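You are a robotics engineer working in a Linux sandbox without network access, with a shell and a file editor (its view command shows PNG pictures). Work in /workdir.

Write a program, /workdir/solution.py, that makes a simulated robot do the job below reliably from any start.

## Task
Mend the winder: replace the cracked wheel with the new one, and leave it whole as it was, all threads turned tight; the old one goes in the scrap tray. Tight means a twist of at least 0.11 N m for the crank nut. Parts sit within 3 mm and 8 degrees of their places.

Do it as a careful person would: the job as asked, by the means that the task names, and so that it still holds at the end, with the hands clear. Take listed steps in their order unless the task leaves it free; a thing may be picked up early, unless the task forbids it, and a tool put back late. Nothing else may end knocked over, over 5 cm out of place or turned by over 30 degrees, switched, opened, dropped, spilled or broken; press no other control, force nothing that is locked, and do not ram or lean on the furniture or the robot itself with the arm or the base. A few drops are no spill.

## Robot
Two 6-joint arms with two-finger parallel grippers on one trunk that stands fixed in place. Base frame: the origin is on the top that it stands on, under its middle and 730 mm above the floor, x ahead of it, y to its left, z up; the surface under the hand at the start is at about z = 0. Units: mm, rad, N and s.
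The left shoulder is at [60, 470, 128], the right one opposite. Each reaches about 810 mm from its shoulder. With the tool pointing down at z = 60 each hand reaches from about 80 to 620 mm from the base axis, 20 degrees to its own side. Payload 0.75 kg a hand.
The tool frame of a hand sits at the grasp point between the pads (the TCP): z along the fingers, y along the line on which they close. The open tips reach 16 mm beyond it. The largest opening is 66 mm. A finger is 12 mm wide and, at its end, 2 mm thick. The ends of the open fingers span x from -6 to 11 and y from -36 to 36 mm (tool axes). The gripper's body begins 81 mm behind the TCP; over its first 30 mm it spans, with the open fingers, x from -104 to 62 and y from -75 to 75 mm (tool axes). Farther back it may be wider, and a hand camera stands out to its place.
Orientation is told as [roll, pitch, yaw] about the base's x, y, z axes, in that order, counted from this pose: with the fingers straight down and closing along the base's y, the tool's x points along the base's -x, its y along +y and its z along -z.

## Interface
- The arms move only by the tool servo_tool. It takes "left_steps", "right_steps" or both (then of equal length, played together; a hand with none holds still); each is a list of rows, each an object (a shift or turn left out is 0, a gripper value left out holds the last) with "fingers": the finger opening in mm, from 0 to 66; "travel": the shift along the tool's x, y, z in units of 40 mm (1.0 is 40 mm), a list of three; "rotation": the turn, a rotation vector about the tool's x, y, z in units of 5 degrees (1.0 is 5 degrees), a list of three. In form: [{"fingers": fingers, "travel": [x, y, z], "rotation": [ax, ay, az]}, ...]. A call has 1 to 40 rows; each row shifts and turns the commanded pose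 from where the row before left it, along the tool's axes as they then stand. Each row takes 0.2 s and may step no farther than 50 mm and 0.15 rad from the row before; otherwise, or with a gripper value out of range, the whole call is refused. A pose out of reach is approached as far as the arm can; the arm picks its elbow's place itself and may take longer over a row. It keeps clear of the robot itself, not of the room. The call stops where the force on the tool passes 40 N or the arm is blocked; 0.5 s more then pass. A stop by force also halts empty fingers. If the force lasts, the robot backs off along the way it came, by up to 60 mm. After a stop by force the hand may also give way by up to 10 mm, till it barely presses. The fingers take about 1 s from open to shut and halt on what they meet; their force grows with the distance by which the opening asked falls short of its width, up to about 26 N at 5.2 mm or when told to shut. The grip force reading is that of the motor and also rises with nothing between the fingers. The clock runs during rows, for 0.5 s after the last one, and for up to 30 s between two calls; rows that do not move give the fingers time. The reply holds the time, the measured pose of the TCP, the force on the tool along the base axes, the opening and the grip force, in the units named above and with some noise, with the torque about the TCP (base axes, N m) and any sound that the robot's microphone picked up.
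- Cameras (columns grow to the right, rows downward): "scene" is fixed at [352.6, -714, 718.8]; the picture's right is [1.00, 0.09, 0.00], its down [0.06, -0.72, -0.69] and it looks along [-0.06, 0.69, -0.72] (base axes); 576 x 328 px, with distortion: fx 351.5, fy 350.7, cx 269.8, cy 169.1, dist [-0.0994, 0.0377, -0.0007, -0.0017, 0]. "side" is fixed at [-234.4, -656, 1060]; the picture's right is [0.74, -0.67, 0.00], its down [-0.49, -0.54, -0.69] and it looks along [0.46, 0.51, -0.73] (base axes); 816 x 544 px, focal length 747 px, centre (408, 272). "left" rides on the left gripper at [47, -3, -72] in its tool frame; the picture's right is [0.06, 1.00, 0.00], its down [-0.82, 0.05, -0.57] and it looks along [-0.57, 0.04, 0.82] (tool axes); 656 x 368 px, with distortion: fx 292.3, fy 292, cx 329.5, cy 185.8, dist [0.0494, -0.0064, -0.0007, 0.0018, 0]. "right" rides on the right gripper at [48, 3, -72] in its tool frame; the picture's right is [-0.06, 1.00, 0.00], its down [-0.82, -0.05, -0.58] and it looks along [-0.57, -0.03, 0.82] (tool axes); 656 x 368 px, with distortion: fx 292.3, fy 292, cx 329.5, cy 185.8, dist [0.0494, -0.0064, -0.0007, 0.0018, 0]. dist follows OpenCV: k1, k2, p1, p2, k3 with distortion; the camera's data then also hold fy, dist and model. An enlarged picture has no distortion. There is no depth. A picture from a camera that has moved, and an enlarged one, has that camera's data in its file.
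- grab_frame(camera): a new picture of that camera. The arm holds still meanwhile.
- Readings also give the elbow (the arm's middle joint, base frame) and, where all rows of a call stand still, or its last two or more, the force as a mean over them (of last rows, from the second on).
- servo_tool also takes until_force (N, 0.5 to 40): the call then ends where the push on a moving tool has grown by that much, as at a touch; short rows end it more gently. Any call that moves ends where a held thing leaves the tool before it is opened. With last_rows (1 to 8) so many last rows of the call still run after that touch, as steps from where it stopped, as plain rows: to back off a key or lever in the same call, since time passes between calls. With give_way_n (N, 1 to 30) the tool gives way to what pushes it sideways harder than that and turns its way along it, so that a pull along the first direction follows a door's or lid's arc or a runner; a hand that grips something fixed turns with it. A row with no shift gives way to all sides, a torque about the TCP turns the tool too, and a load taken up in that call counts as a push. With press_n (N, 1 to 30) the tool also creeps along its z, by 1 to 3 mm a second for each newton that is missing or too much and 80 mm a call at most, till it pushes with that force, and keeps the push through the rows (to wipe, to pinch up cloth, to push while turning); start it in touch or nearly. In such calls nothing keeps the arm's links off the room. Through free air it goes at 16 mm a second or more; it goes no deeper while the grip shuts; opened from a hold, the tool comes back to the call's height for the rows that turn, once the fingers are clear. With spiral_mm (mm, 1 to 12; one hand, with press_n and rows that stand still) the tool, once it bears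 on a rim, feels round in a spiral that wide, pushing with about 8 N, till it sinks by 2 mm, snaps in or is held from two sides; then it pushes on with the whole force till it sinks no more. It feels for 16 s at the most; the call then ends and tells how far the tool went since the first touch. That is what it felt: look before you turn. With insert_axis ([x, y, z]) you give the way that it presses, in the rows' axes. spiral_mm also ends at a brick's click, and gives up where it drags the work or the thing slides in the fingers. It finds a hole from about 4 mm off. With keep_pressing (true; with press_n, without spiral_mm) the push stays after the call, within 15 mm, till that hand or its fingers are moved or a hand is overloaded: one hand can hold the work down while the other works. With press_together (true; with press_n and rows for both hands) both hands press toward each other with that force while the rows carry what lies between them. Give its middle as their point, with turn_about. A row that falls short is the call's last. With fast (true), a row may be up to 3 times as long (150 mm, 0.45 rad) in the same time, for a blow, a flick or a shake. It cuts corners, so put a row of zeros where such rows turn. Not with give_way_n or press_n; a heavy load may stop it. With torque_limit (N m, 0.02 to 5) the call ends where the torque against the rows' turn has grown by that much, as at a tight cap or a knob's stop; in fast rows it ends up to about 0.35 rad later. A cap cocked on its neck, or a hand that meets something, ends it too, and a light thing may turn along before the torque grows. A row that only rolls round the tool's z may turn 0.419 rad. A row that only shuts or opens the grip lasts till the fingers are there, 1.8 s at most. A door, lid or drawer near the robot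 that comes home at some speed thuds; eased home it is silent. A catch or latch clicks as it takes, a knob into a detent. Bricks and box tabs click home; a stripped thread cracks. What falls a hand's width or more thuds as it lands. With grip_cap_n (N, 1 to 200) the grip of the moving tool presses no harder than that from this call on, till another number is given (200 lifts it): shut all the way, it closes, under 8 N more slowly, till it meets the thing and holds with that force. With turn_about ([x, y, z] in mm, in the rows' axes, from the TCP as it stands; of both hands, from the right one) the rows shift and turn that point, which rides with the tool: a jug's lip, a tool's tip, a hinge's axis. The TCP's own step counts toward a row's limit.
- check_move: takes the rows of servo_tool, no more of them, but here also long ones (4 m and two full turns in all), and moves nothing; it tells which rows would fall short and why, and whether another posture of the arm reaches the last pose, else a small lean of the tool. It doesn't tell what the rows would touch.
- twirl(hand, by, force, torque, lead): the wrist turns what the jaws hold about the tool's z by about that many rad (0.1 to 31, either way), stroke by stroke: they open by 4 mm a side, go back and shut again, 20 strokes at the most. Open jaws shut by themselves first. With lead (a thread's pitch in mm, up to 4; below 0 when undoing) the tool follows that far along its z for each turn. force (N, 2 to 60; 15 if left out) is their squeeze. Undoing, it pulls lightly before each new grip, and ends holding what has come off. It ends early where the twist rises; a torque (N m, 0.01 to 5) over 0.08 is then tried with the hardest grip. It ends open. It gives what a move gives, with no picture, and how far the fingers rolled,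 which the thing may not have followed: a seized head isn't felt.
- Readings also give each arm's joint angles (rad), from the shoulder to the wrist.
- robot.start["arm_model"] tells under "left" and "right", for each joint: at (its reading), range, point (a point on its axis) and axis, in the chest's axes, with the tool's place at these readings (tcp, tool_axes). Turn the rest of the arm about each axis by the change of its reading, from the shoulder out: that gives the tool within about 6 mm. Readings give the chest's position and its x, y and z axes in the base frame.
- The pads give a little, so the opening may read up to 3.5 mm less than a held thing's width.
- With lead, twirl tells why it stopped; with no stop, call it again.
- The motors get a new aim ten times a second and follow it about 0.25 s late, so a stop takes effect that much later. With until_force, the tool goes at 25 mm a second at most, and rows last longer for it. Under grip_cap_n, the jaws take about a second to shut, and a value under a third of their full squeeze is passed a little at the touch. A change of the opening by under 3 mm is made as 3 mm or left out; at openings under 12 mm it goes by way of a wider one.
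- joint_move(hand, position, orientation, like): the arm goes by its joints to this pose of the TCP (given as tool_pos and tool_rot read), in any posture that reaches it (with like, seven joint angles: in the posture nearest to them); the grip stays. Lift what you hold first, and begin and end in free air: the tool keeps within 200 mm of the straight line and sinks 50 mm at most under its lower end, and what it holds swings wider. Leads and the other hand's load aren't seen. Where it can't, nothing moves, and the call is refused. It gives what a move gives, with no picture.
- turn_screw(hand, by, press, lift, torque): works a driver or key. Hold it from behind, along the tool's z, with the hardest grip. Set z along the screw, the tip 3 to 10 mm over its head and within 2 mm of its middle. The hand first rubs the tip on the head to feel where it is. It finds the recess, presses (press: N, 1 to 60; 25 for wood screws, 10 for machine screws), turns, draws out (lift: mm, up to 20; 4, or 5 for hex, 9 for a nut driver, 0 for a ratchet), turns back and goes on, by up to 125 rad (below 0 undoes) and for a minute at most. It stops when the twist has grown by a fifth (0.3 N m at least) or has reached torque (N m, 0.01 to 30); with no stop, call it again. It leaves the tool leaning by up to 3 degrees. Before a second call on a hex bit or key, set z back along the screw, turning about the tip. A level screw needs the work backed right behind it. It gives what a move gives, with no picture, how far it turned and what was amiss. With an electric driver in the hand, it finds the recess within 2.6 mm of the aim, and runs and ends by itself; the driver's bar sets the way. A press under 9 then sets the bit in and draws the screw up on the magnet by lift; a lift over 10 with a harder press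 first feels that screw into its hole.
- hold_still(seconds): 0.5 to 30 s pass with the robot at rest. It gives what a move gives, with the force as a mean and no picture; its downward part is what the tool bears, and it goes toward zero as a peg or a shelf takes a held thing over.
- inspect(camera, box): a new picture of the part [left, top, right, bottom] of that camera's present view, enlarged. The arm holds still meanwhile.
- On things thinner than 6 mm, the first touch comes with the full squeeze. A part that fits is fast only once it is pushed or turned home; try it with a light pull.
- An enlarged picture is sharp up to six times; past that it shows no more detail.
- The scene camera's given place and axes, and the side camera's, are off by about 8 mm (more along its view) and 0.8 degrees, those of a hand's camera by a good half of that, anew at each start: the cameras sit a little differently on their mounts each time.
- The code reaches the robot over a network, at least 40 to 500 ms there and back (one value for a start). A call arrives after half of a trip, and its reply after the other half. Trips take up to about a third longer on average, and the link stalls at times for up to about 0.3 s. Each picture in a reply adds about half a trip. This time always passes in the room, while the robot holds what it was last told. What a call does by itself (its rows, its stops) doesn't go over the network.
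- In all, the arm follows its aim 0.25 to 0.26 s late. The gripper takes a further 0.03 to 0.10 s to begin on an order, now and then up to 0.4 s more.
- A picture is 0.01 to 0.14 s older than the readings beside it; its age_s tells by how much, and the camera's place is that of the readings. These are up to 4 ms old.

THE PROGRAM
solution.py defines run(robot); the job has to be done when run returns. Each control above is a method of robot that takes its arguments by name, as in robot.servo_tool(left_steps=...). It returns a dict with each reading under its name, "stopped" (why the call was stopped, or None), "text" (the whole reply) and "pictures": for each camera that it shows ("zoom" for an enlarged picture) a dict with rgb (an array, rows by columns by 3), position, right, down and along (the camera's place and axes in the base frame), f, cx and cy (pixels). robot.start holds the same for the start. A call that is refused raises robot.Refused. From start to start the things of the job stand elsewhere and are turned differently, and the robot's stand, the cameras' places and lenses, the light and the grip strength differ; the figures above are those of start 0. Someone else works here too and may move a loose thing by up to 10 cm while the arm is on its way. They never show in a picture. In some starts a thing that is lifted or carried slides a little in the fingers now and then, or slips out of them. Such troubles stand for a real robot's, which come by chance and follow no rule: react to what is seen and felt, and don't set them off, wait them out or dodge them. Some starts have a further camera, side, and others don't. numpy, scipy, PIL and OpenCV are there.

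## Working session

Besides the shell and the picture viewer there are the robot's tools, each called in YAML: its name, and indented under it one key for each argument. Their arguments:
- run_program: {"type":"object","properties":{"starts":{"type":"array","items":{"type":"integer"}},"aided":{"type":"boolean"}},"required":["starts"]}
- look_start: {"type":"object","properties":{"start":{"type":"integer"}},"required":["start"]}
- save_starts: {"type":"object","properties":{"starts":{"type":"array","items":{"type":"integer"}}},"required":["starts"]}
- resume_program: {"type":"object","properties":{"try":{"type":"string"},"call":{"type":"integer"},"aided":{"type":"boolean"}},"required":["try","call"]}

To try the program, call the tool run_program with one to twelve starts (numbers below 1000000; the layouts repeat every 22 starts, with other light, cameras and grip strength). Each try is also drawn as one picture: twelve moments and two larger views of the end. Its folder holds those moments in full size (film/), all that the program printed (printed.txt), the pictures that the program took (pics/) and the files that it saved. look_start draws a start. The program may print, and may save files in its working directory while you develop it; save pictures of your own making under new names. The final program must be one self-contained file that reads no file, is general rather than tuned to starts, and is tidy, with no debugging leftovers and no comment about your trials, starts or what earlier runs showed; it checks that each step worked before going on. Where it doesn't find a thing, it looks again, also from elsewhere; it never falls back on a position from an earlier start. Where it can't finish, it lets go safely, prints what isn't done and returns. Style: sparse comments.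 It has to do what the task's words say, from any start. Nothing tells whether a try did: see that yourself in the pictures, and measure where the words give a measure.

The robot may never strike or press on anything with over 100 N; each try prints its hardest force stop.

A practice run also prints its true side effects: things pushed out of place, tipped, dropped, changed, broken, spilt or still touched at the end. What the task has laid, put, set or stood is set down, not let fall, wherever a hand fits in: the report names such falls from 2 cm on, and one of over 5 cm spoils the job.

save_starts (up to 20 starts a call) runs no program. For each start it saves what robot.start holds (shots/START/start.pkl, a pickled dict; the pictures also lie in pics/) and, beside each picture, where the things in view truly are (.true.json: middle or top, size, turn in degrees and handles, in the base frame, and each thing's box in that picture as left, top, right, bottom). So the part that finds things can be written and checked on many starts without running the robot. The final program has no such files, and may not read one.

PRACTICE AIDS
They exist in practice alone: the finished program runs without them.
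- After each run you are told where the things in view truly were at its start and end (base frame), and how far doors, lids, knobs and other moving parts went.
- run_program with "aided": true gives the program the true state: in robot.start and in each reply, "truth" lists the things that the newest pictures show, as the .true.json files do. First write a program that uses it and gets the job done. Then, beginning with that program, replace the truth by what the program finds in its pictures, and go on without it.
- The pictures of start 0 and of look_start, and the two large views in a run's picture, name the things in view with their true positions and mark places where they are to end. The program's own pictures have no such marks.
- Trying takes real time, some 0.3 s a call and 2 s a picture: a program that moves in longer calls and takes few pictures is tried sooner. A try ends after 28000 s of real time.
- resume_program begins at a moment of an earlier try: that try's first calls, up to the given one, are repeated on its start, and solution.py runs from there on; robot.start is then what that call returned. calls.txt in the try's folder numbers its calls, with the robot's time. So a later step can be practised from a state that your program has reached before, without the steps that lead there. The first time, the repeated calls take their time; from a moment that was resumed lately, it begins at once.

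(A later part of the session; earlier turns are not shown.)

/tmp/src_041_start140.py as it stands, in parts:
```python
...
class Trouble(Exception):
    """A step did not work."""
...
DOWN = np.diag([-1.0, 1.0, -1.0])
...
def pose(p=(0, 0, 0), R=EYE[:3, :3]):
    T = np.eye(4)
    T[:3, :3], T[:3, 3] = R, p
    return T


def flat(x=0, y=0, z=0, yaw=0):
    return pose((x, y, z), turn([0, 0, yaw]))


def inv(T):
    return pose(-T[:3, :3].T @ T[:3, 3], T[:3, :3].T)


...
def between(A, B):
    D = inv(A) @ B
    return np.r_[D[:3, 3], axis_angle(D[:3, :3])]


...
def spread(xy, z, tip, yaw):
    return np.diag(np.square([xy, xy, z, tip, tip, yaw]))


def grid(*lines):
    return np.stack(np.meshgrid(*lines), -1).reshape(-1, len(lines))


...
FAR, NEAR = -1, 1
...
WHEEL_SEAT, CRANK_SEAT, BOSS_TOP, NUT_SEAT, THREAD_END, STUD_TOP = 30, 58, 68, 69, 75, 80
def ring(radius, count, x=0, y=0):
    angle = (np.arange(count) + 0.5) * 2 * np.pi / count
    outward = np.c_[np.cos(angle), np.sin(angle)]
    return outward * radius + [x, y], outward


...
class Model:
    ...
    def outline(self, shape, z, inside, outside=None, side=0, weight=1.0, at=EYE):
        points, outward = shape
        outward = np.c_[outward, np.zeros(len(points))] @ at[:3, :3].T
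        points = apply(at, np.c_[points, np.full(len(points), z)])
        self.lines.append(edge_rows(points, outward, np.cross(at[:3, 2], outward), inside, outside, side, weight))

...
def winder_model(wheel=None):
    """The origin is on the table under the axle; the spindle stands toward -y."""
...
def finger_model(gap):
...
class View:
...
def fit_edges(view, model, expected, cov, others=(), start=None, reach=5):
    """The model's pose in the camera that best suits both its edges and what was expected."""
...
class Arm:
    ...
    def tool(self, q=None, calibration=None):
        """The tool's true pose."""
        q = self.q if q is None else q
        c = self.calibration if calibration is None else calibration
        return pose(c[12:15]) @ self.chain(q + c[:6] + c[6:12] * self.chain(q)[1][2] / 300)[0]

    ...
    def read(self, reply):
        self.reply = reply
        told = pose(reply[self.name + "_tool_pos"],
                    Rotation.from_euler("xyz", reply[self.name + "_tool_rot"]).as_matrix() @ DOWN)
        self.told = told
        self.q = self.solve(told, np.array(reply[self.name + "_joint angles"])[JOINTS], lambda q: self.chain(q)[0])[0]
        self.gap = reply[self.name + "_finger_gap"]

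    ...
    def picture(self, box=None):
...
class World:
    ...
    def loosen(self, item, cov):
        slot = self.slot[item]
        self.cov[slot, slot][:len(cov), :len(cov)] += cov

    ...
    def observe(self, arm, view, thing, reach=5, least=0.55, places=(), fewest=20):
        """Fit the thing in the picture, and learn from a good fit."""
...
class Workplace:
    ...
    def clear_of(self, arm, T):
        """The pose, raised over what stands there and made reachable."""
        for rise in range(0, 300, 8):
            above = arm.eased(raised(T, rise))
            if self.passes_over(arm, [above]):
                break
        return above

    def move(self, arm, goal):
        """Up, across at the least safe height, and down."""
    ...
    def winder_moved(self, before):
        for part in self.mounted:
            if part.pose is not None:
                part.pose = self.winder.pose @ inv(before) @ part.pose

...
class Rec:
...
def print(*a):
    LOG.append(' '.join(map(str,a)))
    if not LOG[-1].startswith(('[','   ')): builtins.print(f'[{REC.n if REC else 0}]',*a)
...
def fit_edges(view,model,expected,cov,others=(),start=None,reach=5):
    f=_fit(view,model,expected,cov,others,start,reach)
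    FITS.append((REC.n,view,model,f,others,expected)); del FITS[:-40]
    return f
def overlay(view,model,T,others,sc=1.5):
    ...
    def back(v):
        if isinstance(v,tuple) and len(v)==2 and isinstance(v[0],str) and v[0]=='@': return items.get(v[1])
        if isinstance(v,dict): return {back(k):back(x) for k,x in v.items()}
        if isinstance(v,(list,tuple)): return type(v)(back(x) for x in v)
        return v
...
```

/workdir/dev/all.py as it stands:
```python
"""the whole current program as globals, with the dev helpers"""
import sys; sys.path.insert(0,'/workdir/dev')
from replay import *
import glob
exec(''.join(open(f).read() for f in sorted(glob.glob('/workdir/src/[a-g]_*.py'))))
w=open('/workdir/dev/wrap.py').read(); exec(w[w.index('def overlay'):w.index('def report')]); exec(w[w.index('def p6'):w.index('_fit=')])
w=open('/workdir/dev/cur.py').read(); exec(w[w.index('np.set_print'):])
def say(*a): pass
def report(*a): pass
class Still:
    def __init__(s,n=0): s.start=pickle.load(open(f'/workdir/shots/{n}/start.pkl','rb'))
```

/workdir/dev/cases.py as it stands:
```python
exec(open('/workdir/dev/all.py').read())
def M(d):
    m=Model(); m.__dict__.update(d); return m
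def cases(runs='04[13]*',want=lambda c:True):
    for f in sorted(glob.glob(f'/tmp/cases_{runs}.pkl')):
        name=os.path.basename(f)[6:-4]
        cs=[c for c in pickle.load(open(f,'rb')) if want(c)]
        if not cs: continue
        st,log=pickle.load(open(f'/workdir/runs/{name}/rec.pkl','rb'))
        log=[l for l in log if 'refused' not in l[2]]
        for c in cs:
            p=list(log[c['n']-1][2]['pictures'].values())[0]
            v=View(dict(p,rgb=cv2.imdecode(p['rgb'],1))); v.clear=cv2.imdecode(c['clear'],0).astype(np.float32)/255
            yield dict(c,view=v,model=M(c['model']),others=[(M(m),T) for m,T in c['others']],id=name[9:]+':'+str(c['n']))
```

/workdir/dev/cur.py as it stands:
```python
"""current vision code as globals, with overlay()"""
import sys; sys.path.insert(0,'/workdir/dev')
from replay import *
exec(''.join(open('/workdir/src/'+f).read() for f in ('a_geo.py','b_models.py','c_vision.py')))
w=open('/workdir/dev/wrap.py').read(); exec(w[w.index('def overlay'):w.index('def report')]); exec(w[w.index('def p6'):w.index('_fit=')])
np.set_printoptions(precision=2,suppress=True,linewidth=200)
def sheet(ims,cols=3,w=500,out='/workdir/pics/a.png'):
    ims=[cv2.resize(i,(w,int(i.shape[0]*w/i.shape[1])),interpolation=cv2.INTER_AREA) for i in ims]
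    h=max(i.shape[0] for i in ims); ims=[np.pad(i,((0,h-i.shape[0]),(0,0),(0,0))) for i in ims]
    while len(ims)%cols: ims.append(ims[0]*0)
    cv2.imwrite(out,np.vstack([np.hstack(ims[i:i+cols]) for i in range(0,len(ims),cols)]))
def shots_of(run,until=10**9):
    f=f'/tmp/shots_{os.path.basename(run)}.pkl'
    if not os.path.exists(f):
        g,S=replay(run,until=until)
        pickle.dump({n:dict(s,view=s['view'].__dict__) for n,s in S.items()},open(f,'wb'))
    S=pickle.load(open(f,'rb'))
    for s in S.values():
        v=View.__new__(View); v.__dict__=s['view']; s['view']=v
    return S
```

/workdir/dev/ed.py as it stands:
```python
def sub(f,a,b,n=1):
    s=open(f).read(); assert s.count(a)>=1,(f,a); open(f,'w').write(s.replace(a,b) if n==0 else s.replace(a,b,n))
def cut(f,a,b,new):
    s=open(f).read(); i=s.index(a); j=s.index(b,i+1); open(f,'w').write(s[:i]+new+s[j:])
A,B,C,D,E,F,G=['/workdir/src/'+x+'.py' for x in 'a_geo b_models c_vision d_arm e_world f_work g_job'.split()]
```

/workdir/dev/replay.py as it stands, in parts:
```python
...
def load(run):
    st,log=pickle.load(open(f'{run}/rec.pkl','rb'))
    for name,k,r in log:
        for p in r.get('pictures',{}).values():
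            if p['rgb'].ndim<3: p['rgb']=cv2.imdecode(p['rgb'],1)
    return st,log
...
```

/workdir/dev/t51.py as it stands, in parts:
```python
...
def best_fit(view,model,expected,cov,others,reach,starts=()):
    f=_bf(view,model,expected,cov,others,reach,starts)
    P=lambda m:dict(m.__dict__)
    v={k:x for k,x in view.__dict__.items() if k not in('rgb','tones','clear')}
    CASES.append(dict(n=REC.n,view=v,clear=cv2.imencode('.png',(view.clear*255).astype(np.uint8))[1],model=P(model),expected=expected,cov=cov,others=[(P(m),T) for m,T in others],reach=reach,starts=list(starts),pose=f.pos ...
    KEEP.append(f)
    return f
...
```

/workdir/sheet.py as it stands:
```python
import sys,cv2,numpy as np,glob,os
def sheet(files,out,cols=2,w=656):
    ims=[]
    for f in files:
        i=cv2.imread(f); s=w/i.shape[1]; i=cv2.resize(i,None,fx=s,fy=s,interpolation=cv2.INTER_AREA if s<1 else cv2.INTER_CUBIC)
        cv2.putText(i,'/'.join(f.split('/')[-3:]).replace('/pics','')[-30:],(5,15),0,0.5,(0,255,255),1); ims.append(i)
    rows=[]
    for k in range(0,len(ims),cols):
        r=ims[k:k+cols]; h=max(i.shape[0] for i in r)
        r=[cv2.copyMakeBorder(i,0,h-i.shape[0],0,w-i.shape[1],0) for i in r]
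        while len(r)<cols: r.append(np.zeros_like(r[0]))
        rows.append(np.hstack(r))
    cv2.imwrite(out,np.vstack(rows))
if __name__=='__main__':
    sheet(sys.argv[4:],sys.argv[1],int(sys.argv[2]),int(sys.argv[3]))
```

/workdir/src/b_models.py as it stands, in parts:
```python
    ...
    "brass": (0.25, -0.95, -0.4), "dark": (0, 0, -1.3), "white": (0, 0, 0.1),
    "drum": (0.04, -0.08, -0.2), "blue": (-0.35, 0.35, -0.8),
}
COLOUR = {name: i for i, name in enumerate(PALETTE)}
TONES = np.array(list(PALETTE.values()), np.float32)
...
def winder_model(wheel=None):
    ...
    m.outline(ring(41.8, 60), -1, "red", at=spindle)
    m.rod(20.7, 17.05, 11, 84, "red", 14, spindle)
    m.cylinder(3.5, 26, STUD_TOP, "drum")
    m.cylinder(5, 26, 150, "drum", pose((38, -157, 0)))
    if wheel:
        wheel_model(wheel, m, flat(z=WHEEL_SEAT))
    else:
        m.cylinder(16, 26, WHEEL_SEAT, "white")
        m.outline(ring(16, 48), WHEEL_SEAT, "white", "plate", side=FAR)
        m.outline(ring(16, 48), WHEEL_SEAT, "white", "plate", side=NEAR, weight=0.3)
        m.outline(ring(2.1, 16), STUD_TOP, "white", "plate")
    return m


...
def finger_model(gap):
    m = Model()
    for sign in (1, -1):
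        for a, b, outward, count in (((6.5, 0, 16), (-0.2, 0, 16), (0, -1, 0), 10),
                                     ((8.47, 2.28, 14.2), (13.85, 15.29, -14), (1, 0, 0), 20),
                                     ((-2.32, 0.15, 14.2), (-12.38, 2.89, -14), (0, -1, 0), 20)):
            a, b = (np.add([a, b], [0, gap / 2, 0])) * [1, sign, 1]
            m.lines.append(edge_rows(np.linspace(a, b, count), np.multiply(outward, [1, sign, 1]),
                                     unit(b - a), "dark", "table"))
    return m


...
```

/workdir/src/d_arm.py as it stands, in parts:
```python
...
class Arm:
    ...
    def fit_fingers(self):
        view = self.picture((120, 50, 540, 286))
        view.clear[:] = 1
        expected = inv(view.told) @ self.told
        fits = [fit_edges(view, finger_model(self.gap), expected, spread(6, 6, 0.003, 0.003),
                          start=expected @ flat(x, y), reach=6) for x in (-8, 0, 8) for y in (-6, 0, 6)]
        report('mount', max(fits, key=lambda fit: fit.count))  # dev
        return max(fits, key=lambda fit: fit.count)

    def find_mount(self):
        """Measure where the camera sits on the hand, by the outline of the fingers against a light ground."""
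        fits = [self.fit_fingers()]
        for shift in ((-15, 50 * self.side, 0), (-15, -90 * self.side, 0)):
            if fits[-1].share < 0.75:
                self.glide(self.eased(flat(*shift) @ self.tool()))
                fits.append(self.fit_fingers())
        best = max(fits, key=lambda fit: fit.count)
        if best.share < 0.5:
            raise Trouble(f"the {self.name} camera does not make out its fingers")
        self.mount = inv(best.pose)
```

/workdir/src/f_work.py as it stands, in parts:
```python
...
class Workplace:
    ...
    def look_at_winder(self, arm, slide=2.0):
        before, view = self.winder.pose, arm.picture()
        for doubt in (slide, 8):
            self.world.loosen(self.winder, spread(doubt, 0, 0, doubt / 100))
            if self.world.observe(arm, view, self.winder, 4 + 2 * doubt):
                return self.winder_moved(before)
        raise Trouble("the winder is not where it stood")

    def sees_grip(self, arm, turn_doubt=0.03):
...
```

```bash
cd /workdir; cat > /tmp/e.py <<'EOF'
exec(open('/workdir/dev/ed.py').read())
sub(B,'''    "drum": (0.04, -0.08, -0.2), "blue": (-0.35, 0.35, -0.8),
''','''    "drum": (0.04, -0.08, -0.2), "blue": (-0.35, 0.35, -0.8),
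    "plate in glare": (0.17, -0.05, -0.4), "any ground": (-0.15, 0, -0.6),
''')
sub(B,'''        m.outline(ring(16, 48), WHEEL_SEAT, "white", "plate", side=FAR)
        m.outline(ring(16, 48), WHEEL_SEAT, "white", "plate", side=NEAR, weight=0.3)
        m.outline(ring(2.1, 16), STUD_TOP, "white", "plate")
''','''        m.outline(ring(16, 48), WHEEL_SEAT, "white", "plate in glare", side=FAR)
        m.outline(ring(16, 48), WHEEL_SEAT, "white", "plate in glare", side=NEAR, weight=0.3)
        m.outline(ring(2.1, 16), STUD_TOP, "white", "plate in glare")
''')
sub(B,'"dark", "table"))','"dark", "any ground"))')
EOF
python3 /tmp/e.py
cat > dev/t53.py <<'EOF'
exec(open('/workdir/dev/cases.py').read())
new=winder_model(None); n0=sum(len(l) for l in new.lines)
for c in cases(want=lambda c:c['tag']=='winder' and sum(len(l) for l in c['model']['lines'])==n0):
    f=best_fit(c['view'],new,c['expected'],c['cov'],c['others'],c['reach'],c['starts'])
    print(c['id'],c['count'],round(c['share'],2),'->',f.count,round(f.share,2),between(c['pose'],f.pose)[:3])
EOF
cat > dev/t54.py <<'EOF'
exec(open('/workdir/dev/all.py').read())
import re
ims=[]
for run in sorted(glob.glob('/workdir/runs/04[13]_start*')):
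    st,log=pickle.load(open(f'{run}/rec.pkl','rb'))
    for i,(name,k,r) in enumerate(log[:14]):
        if name=='inspect' and k['box']==[120,50,540,286]:
            p=r['pictures']['zoom']; v=View(dict(p,rgb=cv2.imdecode(p['rgb'],1))); a=k['camera']
            rr=r if a+'_tool_pos' in r else log[i-1][2]
            told=pose(rr[a+'_tool_pos'],Rotation.from_euler('xyz',rr[a+'_tool_rot']).as_matrix()@DOWN); gap=rr[a+'_finger_gap']
            e=inv(v.told)@told; o=f'{run[-3:]}:{i+1} {a[0]} {gap} '
            for s in (0.003,0.006):
                f=max([fit_edges(v,finger_model(gap),e,spread(6,6,s,s),start=e@flat(x,y),reach=6) for x in (-8,0,8) for y in (-6,0,6)],key=lambda f:f.count)
                d=between(e,f.pose); o+=f' | {f.count} {f.share:.2f} {d[:3].round(1)} {np.degrees(d[3:]).round(1)}'
            print(o)
            if f.share<0.85: ims.append(overlay(v,finger_model(gap),f.pose,[]))
if ims: sheet(ims[:9],3,620)
EOF
export OMP_NUM_THREADS=1 OPENBLAS_NUM_THREADS=1; python3 dev/t53.py > /tmp/o1 & python3 dev/t54.py; wait; cat /tmp/o1
```

```text
140:3 l 65.9  | 99 0.99 [-3.3 -1.6  5.3] [ 0. -0. -0.] | 99 0.99 [-3.4 -1.6  5.2] [ 0.  -0.1 -0. ]
140:6 r 65.9  | 91 0.98 [ 5.   3.9 -0.4] [-0.   0.  -0.1] | 91 0.98 [ 5.   3.8 -0.4] [-0.1  0.1 -0.1]
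141:3 l 66.1  | 99 0.99 [ 0.6  3.  10.5] [-0.1 -0.   0.3] | 99 0.99 [ 0.6  3.  10.5] [-0.1  0.   0.4]
141:6 r 66.1  | 62 0.72 [  5.1  -0.4 -11. ] [-0.1 -0.   0. ] | 76 0.88 [  4.9  -0.2 -11.9] [-0.5  0.2  0.6]
141:8 r 66.1  | 62 0.72 [  5.1  -0.3 -11. ] [-0.1 -0.   0. ] | 79 0.92 [  4.9  -0.1 -11.9] [-0.5  0.2  0.6]
141:10 r 66.1  | 63 0.73 [  5.   -0.4 -11.5] [-0.1 -0.   0. ] | 79 0.92 [  4.8  -0.2 -12.3] [-0.5  0.1  0.6]
142:3 l 66.0  | 94 0.97 [-0.6 -1.9  3.3] [-0.1 -0.1  0. ] | 94 0.97 [-0.6 -1.9  3.3] [-0.1 -0.3 -0. ]
142:6 r 66.0  | 87 0.98 [ 4.  -0.9 -8.3] [ 0.  -0.  -0.1] | 87 0.98 [ 4.  -0.9 -8.3] [ 0.1 -0.1 -0.1]
143:3 l 66.1  | 97 1.00 [1.5 1.  3.4] [ 0.2  0.  -0.3] | 97 1.00 [1.5 0.9 3.4] [ 0.2 -0.  -0.4]
143:6 r 66.1  | 64 0.66 [-0.9 -3.4  5.1] [-0.  0.  0.] | 67 0.68 [-1.5  1.8  6.5] [-0.1 -0.1  0.1]
144:3 l 66.1  | 94 1.00 [ 1.1 -1.3 -2. ] [ 0.1 -0.  -0.2] | 94 1.00 [ 1.2 -1.4 -2.1] [ 0.2 -0.1 -0.3]
144:6 r 66.1  | 67 0.71 [ 1.7 -0.7 -1.1] [ 0.1  0.  -0.1] | 95 1.00 [ 1.8 -0.9 -0.3] [ 0.4 -0.1 -0.7]
144:8 r 66.1  | 67 0.71 [ 1.8 -0.6 -1.1] [ 0.2  0.  -0.1] | 95 1.00 [ 2.  -0.9 -0.3] [ 0.4 -0.1 -0.7]
144:10 r 66.1  | 67 0.71 [ 1.7 -0.7 -1.3] [ 0.2  0.  -0.1] | 95 1.00 [ 1.9 -0.9 -0.5] [ 0.3 -0.  -0.7]
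145:3 l 66.0  | 97 0.99 [0.9 3.1 5. ] [-0.   0.1 -0. ] | 97 0.99 [0.9 3.1 5. ] [-0.1  0.2 -0.1]
145:6 r 66.0  | 97 1.00 [0.9 3.6 3.4] [-0.1 -0.   0. ] | 97 1.00 [0.9 3.6 3.4] [-0.2 -0.  -0. ]
146:3 l 65.9  | 89 1.00 [ 6.  -1.1 -7.3] [-0.1  0.   0.2] | 89 1.00 [ 6.  -1.  -7.2] [-0.   0.1  0.3]
146:6 r 65.9  | 100 1.00 [-7.9 -4.8  9.6] [-0.1 -0.1  0.1] | 100 1.00 [-7.9 -4.8  9.6] [-0.2 -0.4  0.1]
147:3 l 66.0  | 93 0.99 [ 1.8 -0.4 -3. ] [-0.1 -0.   0.2] | 93 0.99 [ 1.8 -0.4 -3. ] [-0.1 -0.1  0.3]
147:6 r 66.0  | 80 0.89 [ 2.5  3.  -8.5] [-0.1 -0.1  0.1] | 81 0.90 [ 2.5  3.  -8.5] [-0.3 -0.2  0.1]
148:3 l 65.9  | 93 0.98 [0.4 6.3 1.2] [ 0.2  0.  -0.3] | 94 0.99 [0.5 6.3 1.2] [ 0.3  0.  -0.4]
148:6 r 65.9  | 84 0.97 [ 5.8 -2.7 -9.5] [-0.1  0.   0.2] | 84 0.97 [ 5.8 -2.6 -9.5] [-0.1 -0.   0.3]
149:3 l 65.9  | 91 0.99 [ 4.9 -0.4 -2.3] [-0.   0.   0.1] | 91 0.99 [ 4.9 -0.3 -2.3] [-0.   0.   0.1]
149:6 r 65.9  | 97 0.99 [ 2.4 -1.6  3.5] [-0.1  0.   0.2] | 97 0.99 [ 2.4 -1.6  3.5] [-0.2  0.   0.3]
150:3 l 66.1  | 93 1.00 [ 3.5  7.5 -0.2] [-0.1  0.   0.3] | 93 1.00 [ 3.5  7.6 -0.2] [-0.1  0.2  0.4]
150:6 r 66.1  | 87 0.99 [ 9.1 -0.8 -6.2] [ 0.  -0.  -0.2] | 88 1.00 [ 9.1 -0.9 -6.3] [ 0.  -0.1 -0.3]
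151:3 l 65.9  | 99 0.99 [-0.9  1.3  5.3] [0.  0.1 0. ] | 99 0.99 [-0.9  1.4  5.3] [0.1 0.2 0.1]
151:6 r 65.9  | 83 0.88 [ 3.5  0.  -0.7] [ 0.2 -0.  -0.3] | 93 0.99 [ 3.6 -0.1 -0.6] [ 0.2 -0.1 -0.5]
152:3 l 65.9  | 68 0.69 [-4.7  2.   4.5] [-0.1 -0.1  0. ] | 98 0.99 [-4.5  2.3  5.2] [-0.3 -0.4  0.7]
152:5 l 65.9  | 92 0.92 [-4.1  2.3  5.1] [-0.2 -0.   0.3] | 98 0.99 [-4.   2.4  5. ] [-0.3 -0.4  0.6]
152:8 r 65.9  | 90 0.98 [ 5.7 -0.2 -3. ] [-0.1  0.  -0.1] | 90 0.98 [ 5.7 -0.3 -3. ] [-0.2  0.1 -0.2]
153:3 l 66.0  | 93 1.00 [ 6.6 -0.6 -1. ] [-0.1  0.1  0.3] | 93 1.00 [ 6.6 -0.6 -1. ] [-0.2  0.3  0.4]
153:6 r 66.0  | 94 1.00 [ 3.1  0.8 -0.9] [ 0.1 -0.  -0.3] | 94 1.00 [ 3.2  0.7 -0.8] [ 0.1 -0.2 -0.4]
154:3 l 65.9  | 96 0.99 [-1.9  3.7  2.4] [ 0.  0. -0.] | 96 0.99 [-1.9  3.7  2.5] [-0.   0.1 -0.1]
154:6 r 65.9  | 94 0.98 [ 1.4 -0.5  0.3] [-0.1  0.1  0.2] | 94 0.98 [ 1.5 -0.6  0.3] [-0.3  0.2  0.1]
155:3 l 66.0  | 75 0.85 [ 7.5  0.3 -5.3] [ 0.   0.1 -0. ] | 76 0.85 [ 7.5  0.3 -5.3] [0.  0.3 0. ]
155:6 r 66.0  | 91 0.91 [-4.8  3.5  7.8] [ 0.2  0.  -0.4] | 91 0.91 [-4.8  3.4  7.8] [ 0.2  0.  -0.5]
155:8 r 66.0  | 100 1.00 [-5.2  3.3  7.4] [ 0.2  0.  -0.4] | 100 1.00 [-5.1  3.3  7.4] [ 0.2  0.1 -0.5]
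155:10 r 66.0  | 95 0.95 [-5.2  3.   7.4] [ 0.2  0.  -0.4] | 95 0.95 [-5.2  2.9  7.4] [ 0.2  0.  -0.5]
156:3 l 65.9  | 94 0.99 [4.1 1.6 1.6] [ 0.1 -0.1 -0.2] | 94 0.99 [4.2 1.6 1.6] [ 0.1 -0.2 -0.2]
156:6 r 65.9  | 90 0.99 [ 4.9  2.5 -6.1] [ 0.   0.  -0.1] | 90 0.99 [ 4.9  2.4 -6.1] [ 0.   0.1 -0.1]
157:3 l 66.0  | 95 1.00 [-3.2  4.1 -1.5] [ 0. -0. -0.] | 95 1.00 [-3.2  4.1 -1.5] [ 0.  -0.1 -0.1]
157:6 r 66.0  | 95 0.99 [ 2.8 -4.7  2.4] [ 0.  -0.1 -0.1] | 95 0.99 [ 2.8 -4.7  2.4] [ 0.  -0.2 -0.1]
158:3 l 66.1  | 89 0.99 [ 3.6 -0.7 -7.3] [0.  0.  0.1] | 89 0.99 [ 3.6 -0.7 -7.2] [0.1 0.  0.2]
158:6 r 66.1  | 90 0.99 [ 4.8  4.  -3.6] [ 0.1  0.  -0.1] | 90 0.99 [ 4.8  3.9 -3.6] [ 0.1  0.  -0.1]
159:3 l 66.1  | 89 0.97 [ 5.1 -0.9 -3.5] [-0.  -0.   0.2] | 89 0.97 [ 5.1 -0.9 -3.4] [-0.   0.   0.3]
159:6 r 66.1  | 74 0.81 [ 6.5  0.5 -3.7] [ 0.1 -0.  -0.1] | 89 0.98 [ 6.7  0.4 -3.5] [ 0.1 -0.  -0.5]
159:8 r 66.1  | 75 0.82 [ 6.7  0.3 -3.9] [ 0.1  0.  -0.1] | 90 0.99 [ 6.8  0.1 -3.7] [ 0.  -0.  -0.5]
160:3 l 65.9  | 79 0.87 [ 6.7  2.5 -3. ] [ 0.1  0.  -0.1] | 82 0.90 [ 6.7  2.5 -3. ] [ 0.1  0.  -0.2]
160:6 r 65.9  | 93 0.99 [ 2.6 -1.8 -2.8] [ 0.  0. -0.] | 93 0.99 [ 2.6 -1.8 -2.8] [ 0.   0.1 -0. ]
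161:3 l 65.9  | 96 0.96 [-4.8  4.1  6.4] [ 0.1  0.  -0.1] | 96 0.96 [-4.8  4.1  6.4] [ 0.2  0.1 -0.1]
161:6 r 65.9  | 80 0.81 [-5.3  4.5  6.4] [ 0.1  0.  -0.2] | 99 1.00 [-5.2  4.4  6.6] [-0.   0.  -0.6]
162:3 l 65.9  | 85 0.96 [ 4.5  2.  -5.6] [ 0.  -0.1  0.1] | 88 0.99 [ 4.5  2.  -5.5] [ 0.1 -0.3  0.2]
162:6 r 65.9  | 99 0.99 [-7.4 -0.2 12.9] [-0.2 -0.   0.2] | 99 0.99 [-7.4 -0.2 12.8] [-0.3 -0.1  0.2]
163:3 l 65.9  | 99 1.00 [-9.6  5.9 11.4] [-0.1 -0.   0.2] | 99 1.00 [-9.6  5.9 11.4] [-0.1 -0.   0.2]
163:6 r 65.9  | 94 0.98 [1.1 2.  1.3] [-0.1 -0.1 -0.1] | 94 0.98 [1.  2.  1.2] [-0.3 -0.3 -0.2]
140:93 172 0.97 -> 173 0.98 [-0.    0.01  0.01]
140:95 74 0.96 -> 74 0.96 [-0.  0. -0.]
140:134 64 1.0 -> 64 1.0 [-0. -0.  0.]
141:145 69 0.95 -> 72 1.0 [ 0.02  0.01 -0.02]
142:87 166 0.95 -> 170 0.97 [ 0.02  0.05 -0.01]
142:89 65 0.9 -> 64 0.89 [-0.02 -0.02  0.06]
142:125 47 0.8 -> 48 0.82 [ 0.02  0.01 -0.02]
143:87 239 0.95 -> 241 0.95 [0. 0. 0.]
143:89 86 0.97 -> 89 0.99 [-0.02 -0.    0.03]
143:162 53 0.92 -> 57 1.0 [ 0.03  0.01 -0.02]
144:164 50 0.88 -> 55 0.98 [ 0.03  0.01 -0.  ]
145:144 60 0.95 -> 63 1.0 [ 0.02  0.01 -0.01]
146:136 51 0.92 -> 55 1.0 [ 0.05  0.02 -0.04]
147:147 44 0.7 -> 60 1.0 [ 0.2   0.09 -0.11]
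148:89 162 0.87 -> 162 0.87 [-0.    0.04  0.04]
148:91 63 0.94 -> 63 0.94 [-0.  0.  0.]
148:242 71 1.0 -> 71 1.0 [ 0.03  0.01 -0.04]
149:103 194 0.9 -> 196 0.91 [-0.01 -0.01  0.02]
149:105 147 0.95 -> 148 0.96 [ 0.01  0.01 -0.01]
149:150 44 0.81 -> 49 0.91 [-0.08 -0.02  0.13]
150:89 198 0.89 -> 200 0.9 [0.   0.01 0.  ]
150:91 69 0.95 -> 72 1.0 [ 0.   -0.02  0.04]
150:137 64 0.92 -> 68 1.0 [ 0.01  0.01 -0.04]
151:144 63 0.98 -> 64 1.0 [0.01 0.   0.  ]
152:140 61 0.91 -> 66 1.0 [ 0.01  0.01 -0.02]
153:161 49 0.9 -> 53 0.98 [0.01 0.   0.  ]
154:136 34 0.47 -> 64 1.0 [ 0.15  0.12 -0.16]
154:136 34 0.47 -> 64 1.0 [ 0.15  0.12 -0.16]
154:147 212 0.96 -> 212 0.96 [-0.   -0.01 -0.01]
154:159 28 0.37 -> 64 1.0 [ 0.09  0.1  -0.08]
154:159 28 0.37 -> 64 1.0 [ 0.08  0.1  -0.08]
154:170 210 0.96 -> 210 0.96 [-0.01  0.01  0.01]
154:185 27 0.37 -> 64 1.0 [ 0.04  0.13 -0.05]
154:185 28 0.39 -> 64 1.0 [ 0.03  0.12 -0.03]
154:196 210 0.96 -> 210 0.96 [-0.   -0.   -0.01]
154:209 35 0.47 -> 65 1.0 [ 0.09  0.12 -0.13]
154:209 35 0.47 -> 65 1.0 [ 0.07  0.12 -0.11]
154:220 211 0.95 -> 211 0.95 [-0.    0.01  0.  ]
154:233 35 0.47 -> 65 1.0 [ 0.04  0.11 -0.06]
154:233 35 0.47 -> 65 1.0 [ 0.02  0.1  -0.05]
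154:244 213 0.96 -> 213 0.96 [ 0.    0.02 -0.  ]
154:256 36 0.49 -> 65 1.0 [ 0.04  0.13 -0.08]
154:256 36 0.49 -> 65 1.0 [ 0.03  0.13 -0.07]
154:267 210 0.96 -> 210 0.96 [-0.    0.01  0.  ]
154:280 36 0.49 -> 65 1.0 [ 0.15  0.14 -0.18]
154:280 36 0.49 -> 65 1.0 [ 0.15  0.14 -0.18]
154:291 208 0.95 -> 208 0.95 [-0.    0.02  0.01]
154:303 37 0.49 -> 66 1.0 [ 0.21  0.15 -0.23]
154:303 37 0.49 -> 66 1.0 [ 0.21  0.15 -0.23]
154:314 210 0.96 -> 210 0.96 [ 0.  0. -0.]
155:143 40 1.0 -> 40 1.0 [ 0.01  0.01 -0.01]
156:133 58 0.98 -> 59 1.0 [ 0.03  0.02 -0.04]
157:148 65 0.93 -> 69 1.0 [-0.03 -0.01  0.02]
158:162 49 0.9 -> 54 1.0 [-0.15 -0.03 -0.  ]
159:87 162 0.96 -> 163 0.97 [0. 0. 0.]
159:89 76 0.97 -> 78 1.0 [ 0. -0.  0.]
159:126 52 1.0 -> 52 1.0 [-0.02 -0.01  0.02]
160:91 153 0.95 -> 154 0.96 [0.   0.01 0.  ]
160:93 69 0.91 -> 72 0.95 [-0.03 -0.03  0.08]
160:135 54 1.0 -> 54 1.0 [-0.  0.  0.]
161:83 242 0.95 -> 244 0.96 [0.   0.   0.01]
161:85 71 0.78 -> 75 0.82 [-0.   -0.   -0.01]
161:123 58 0.81 -> 69 1.0 [ 0.13  0.07 -0.14]
162:86 199 0.94 -> 204 0.96 [-0.    0.01  0.02]
162:88 78 0.97 -> 79 0.99 [-0.01  0.    0.02]
162:126 53 0.96 -> 55 1.0 [ 0.01  0.01 -0.01]
163:159 75 0.95 -> 78 1.0 [-0.01 -0.    0.02]
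```

View /workdir/pics/a.png

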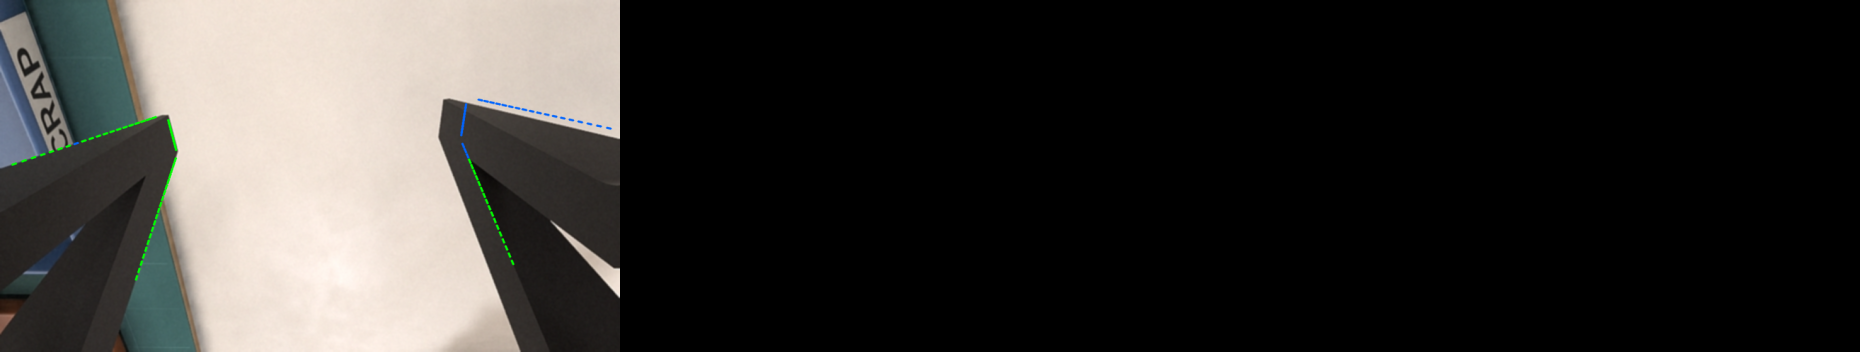

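```bash
cd /workdir; grep mount runs/041_start143/log.txt runs/043_start155/log.txt runs/043_start160/log.txt
```

```text
runs/041_start143/log.txt:[3 6s] see mount: n 94 share 0.97 d [1.5 1.  3.4] [ 0.2  0.  -0.3] sd [0.1 0.1 0.1] [0.1 0.1 0.1]
runs/041_start143/log.txt:[6 11s] see mount: n 89 share 0.89 d [-4.9 -0.9 15.1] [-0. -0. -0.] sd [0.1 0.1 0.2] [0.1 0.1 0.1]
runs/043_start155/log.txt:[3 6s] see mount: n 81 share 0.92 d [ 7.5  0.3 -5.5] [0.  0.1 0. ] sd [0.  0.1 0.2] [0.1 0.2 0.1]
runs/043_start155/log.txt:[6 12s] see mount: n 55 share 0.55 d [-4.8  3.6  8.5] [ 0.1 -0.  -0. ] sd [0.1 0.1 0.3] [0.1 0.2 0.2]
runs/043_start155/log.txt:[8 15s] see mount: n 63 share 0.63 d [-5.1  3.4  7.8] [ 0.1 -0.  -0.2] sd [0.1 0.1 0.3] [0.1 0.2 0.1]
runs/043_start155/log.txt:[10 18s] see mount: n 49 share 0.51 d [-1.4  0.6 -0.6] [ 0.1 -0.  -0.1] sd [0.1 0.1 0.3] [0.2 0.2 0.2]
runs/043_start160/log.txt:[3 6s] see mount: n 72 share 0.79 d [ 6.6  2.5 -3.1] [ 0.1  0.  -0.1] sd [0.1 0.1 0.1] [0.1 0.1 0.1]
runs/043_start160/log.txt:[6 11s] see mount: n 85 share 0.90 d [ 2.6 -1.8 -2.9] [ 0.   0.1 -0. ] sd [0.  0.1 0.1] [0.1 0.1 0.1]
```

```bash
cd /workdir; cat > /tmp/e.py <<'EOF'
exec(open('/workdir/dev/ed.py').read())
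sub(D,'''        fits = [fit_edges(view, finger_model(self.gap), expected, spread(6, 6, 0.003, 0.003),
                          start=expected @ flat(x, y), reach=6) for x in (-8, 0, 8) for y in (-6, 0, 6)]
''','''        fits = [fit_edges(view, finger_model(self.gap), expected, spread(6, 8, 0.006, 0.009), (),
                          expected @ flat(*shift), 6) for shift in grid([-8, 0, 8], [-6, 0, 6], [-10, 0, 10])]
''')
sub(D,'fits[-1].share < 0.75','fits[-1].share < 0.85')
sub(F,'''        before, view = self.winder.pose, arm.picture()
        for doubt in (slide, 8):
            self.world.loosen(self.winder, spread(doubt, 0, 0, doubt / 100))
            if self.world.observe(arm, view, self.winder, 4 + 2 * doubt):
                return self.winder_moved(before)
        raise Trouble("the winder is not where it stood")
''','''        """From here, or else from places near by; the hand comes back."""
        before, here = self.winder.pose, arm.tool()
        for shift in (None, (-15, 40, 15), (-15, -40, 25)):
            if shift:
                self.move(arm, self.clear_of(arm, flat(*shift) @ here))
            view = arm.picture()
            for doubt in (slide, 8):
                self.world.loosen(self.winder, spread(doubt, 0, 0, doubt / 100))
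                if self.world.observe(arm, view, self.winder, 4 + 2 * doubt):
                    self.winder_moved(before)
                    return self.move(arm, self.clear_of(arm, here)) if shift else None
        raise Trouble("the winder is not where it stood")
''')
EOF
python3 /tmp/e.py
python3 - <<'EOF'
s=open('/workdir/dev/t54.py').read()
s=s.replace("for s in (0.003,0.006):","for s in (0.006,):").replace("spread(6,6,s,s),start=e@flat(x,y),reach=6) for x in (-8,0,8) for y in (-6,0,6)]","spread(6,8,s,0.009),start=e@flat(x,y,z),reach=6) for x in (-8,0,8) for y in (-6,0,6) for z in (-10,0,10)]").replace("f.share<0.85","f.share<0.95")
open('/workdir/dev/t54.py','w').write(s)
EOF
time python3 dev/t54.py
```

```text
140:3 l 65.9  | 99 0.99 [-3.4 -1.6  5.3] [ 0.  -0.1 -0. ]
140:6 r 65.9  | 90 0.97 [ 5.   3.8 -0.4] [-0.1  0.1 -0.1]
141:3 l 66.1  | 99 0.99 [ 0.6  3.  10.5] [-0.   0.   0.4]
141:6 r 66.1  | 77 0.90 [  4.9  -0.1 -11.9] [-0.4  0.1  0.6]
141:8 r 66.1  | 79 0.92 [  4.9  -0.  -11.9] [-0.4  0.1  0.7]
141:10 r 66.1  | 79 0.92 [  4.8  -0.2 -12.3] [-0.4  0.1  0.6]
142:3 l 66.0  | 94 0.97 [-0.6 -1.9  3.3] [-0.1 -0.3 -0. ]
142:6 r 66.0  | 87 0.98 [ 4.  -0.9 -8.4] [ 0.1 -0.1 -0.1]
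143:3 l 66.1  | 97 1.00 [1.5 0.9 3.4] [ 0.2 -0.  -0.4]
143:6 r 66.1  | 99 0.99 [-4.9 -1.  15.1] [-0.1 -0.1 -0. ]
144:3 l 66.1  | 94 1.00 [ 1.2 -1.4 -2.1] [ 0.1 -0.1 -0.3]
144:6 r 66.1  | 95 1.00 [ 1.9 -1.  -0.4] [ 0.3 -0.1 -0.7]
144:8 r 66.1  | 95 1.00 [ 2.  -0.9 -0.4] [ 0.3 -0.1 -0.8]
144:10 r 66.1  | 95 1.00 [ 1.9 -1.  -0.5] [ 0.2 -0.  -0.8]
145:3 l 66.0  | 97 0.99 [0.9 3.1 5.1] [-0.1  0.2 -0.1]
145:6 r 66.0  | 97 1.00 [0.9 3.6 3.4] [-0.2 -0.  -0. ]
146:3 l 65.9  | 89 1.00 [ 6.  -1.  -7.2] [0.  0.1 0.3]
146:6 r 65.9  | 100 1.00 [-7.9 -4.8  9.6] [-0.2 -0.4  0.1]
147:3 l 66.0  | 93 0.99 [ 1.8 -0.4 -3. ] [-0.  -0.1  0.4]
147:6 r 66.0  | 83 0.92 [ 2.5  3.  -8.5] [-0.2 -0.2  0.1]
148:3 l 65.9  | 94 0.99 [0.5 6.2 1.3] [ 0.2  0.  -0.4]
148:6 r 65.9  | 84 0.97 [ 5.8 -2.6 -9.5] [-0.  -0.1  0.3]
149:3 l 65.9  | 91 0.99 [ 4.9 -0.3 -2.3] [-0.   0.   0.1]
149:6 r 65.9  | 97 0.99 [ 2.4 -1.6  3.5] [-0.2 -0.   0.3]
150:3 l 66.1  | 93 1.00 [ 3.5  7.6 -0.2] [-0.   0.2  0.4]
150:6 r 66.1  | 88 1.00 [ 9.1 -0.9 -6.3] [-0.  -0.1 -0.3]
151:3 l 65.9  | 99 0.99 [-0.9  1.4  5.3] [0.1 0.2 0.1]
151:6 r 65.9  | 93 0.99 [ 3.6 -0.1 -0.7] [ 0.1 -0.1 -0.6]
152:3 l 65.9  | 98 0.99 [-4.5  2.3  5.2] [-0.2 -0.5  0.8]
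152:5 l 65.9  | 98 0.99 [-4.   2.5  5. ] [-0.2 -0.4  0.7]
152:8 r 65.9  | 90 0.98 [ 5.7 -0.3 -3. ] [-0.2  0.1 -0.2]
153:3 l 66.0  | 93 1.00 [ 6.6 -0.5 -1. ] [-0.1  0.3  0.4]
153:6 r 66.0  | 94 1.00 [ 3.2  0.7 -0.9] [ 0.  -0.2 -0.4]
154:3 l 65.9  | 96 0.99 [-1.9  3.7  2.5] [-0.   0.1 -0.1]
154:6 r 65.9  | 94 0.98 [ 1.5 -0.6  0.3] [-0.2  0.2  0.1]
155:3 l 66.0  | 76 0.86 [ 7.5  0.3 -5.3] [0.1 0.3 0. ]
155:6 r 66.0  | 91 0.91 [-4.8  3.4  7.7] [ 0.1  0.  -0.5]
155:8 r 66.0  | 100 1.00 [-5.1  3.3  7.4] [ 0.1  0.1 -0.5]
155:10 r 66.0  | 95 0.95 [-5.2  2.9  7.4] [ 0.1  0.  -0.5]
156:3 l 65.9  | 94 0.99 [4.2 1.6 1.6] [ 0.1 -0.2 -0.2]
156:6 r 65.9  | 90 0.99 [ 4.9  2.4 -6.1] [-0.   0.1 -0.1]
157:3 l 66.0  | 95 1.00 [-3.2  4.1 -1.5] [ 0.  -0.1 -0.1]
157:6 r 66.0  | 95 0.99 [ 2.8 -4.7  2.4] [ 0.  -0.2 -0.1]
158:3 l 66.1  | 89 0.99 [ 3.6 -0.6 -7.2] [0.2 0.  0.2]
158:6 r 66.1  | 90 0.99 [ 4.8  3.9 -3.6] [ 0.1  0.  -0.1]
159:3 l 66.1  | 89 0.97 [ 5.1 -0.9 -3.4] [0.  0.  0.3]
159:6 r 66.1  | 89 0.98 [ 6.7  0.3 -3.5] [-0.   0.  -0.6]
159:8 r 66.1  | 90 0.99 [ 6.8  0.1 -3.7] [-0.   0.  -0.5]
160:3 l 65.9  | 82 0.90 [ 6.7  2.5 -3. ] [ 0.1  0.  -0.3]
160:6 r 65.9  | 93 0.99 [ 2.6 -1.8 -2.8] [-0.   0.1 -0. ]
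161:3 l 65.9  | 96 0.96 [-4.8  4.1  6.4] [ 0.2  0.1 -0.1]
161:6 r 65.9  | 99 1.00 [-5.2  4.3  6.6] [-0.1  0.  -0.7]
162:3 l 65.9  | 88 0.99 [ 4.5  2.1 -5.5] [ 0.1 -0.3  0.2]
162:6 r 65.9  | 99 0.99 [-7.4 -0.2 12.8] [-0.3 -0.1  0.3]
163:3 l 65.9  | 99 1.00 [-9.6  5.9 11.4] [-0.  -0.   0.2]
163:6 r 65.9  | 94 0.98 [1.  2.  1.3] [-0.3 -0.3 -0.2]
real	0m27.087s
user	0m25.847s
sys	0m0.314s
```

```bash
cd /workdir; python3 sheet.py pics/a.png 3 620 runs/043_start158/ov/019_nut.jpg runs/043_start154/ov/044_nut.jpg runs/043_start154/ov/068_held_nut.jpg runs/041_start148/ov/292_nut.jpg runs/043_start161/ov/090_cracked_wheel.jpg runs/043_start154/ov/090_held_crank.jpg runs/041_start142/ov/148_crank.jpg runs/043_start154/ov/121_cracked_wheel.jpg runs/043_start156/ov/114_held_cracked_wheel.jpg; grep -h "boss " runs/04[13]_*/log.txt | grep -v ===== | awk '{print $NF}' | sort -n | head -8 | tr '\n' ' '; echo; grep -h " tray \[" runs/04[13]_*/log.txt | grep -v start | sed 's/\[ */[/g' | awk '{print $4}' | tr '\n' ' '
```

```text
2.1898937050324085 2.22610000494559 2.492903044948209 2.5060391902669585 2.52019287695878 2.5359231151122623 2.551051955832843 2.5599033045045827 
[0.18 [0.21 [0.19 [0.23 [0.18 [0.23 [0.26 [0.23 [0.26 [0.13 [0.22 [0.22 [0.18 [0.25 [0.13 [0.21 [0.19 [0.19 [0.26 [0.22 [0.24 [0.23 [0.11 [0.2 [0.12 [0.16 [0.22 [0.24 
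```

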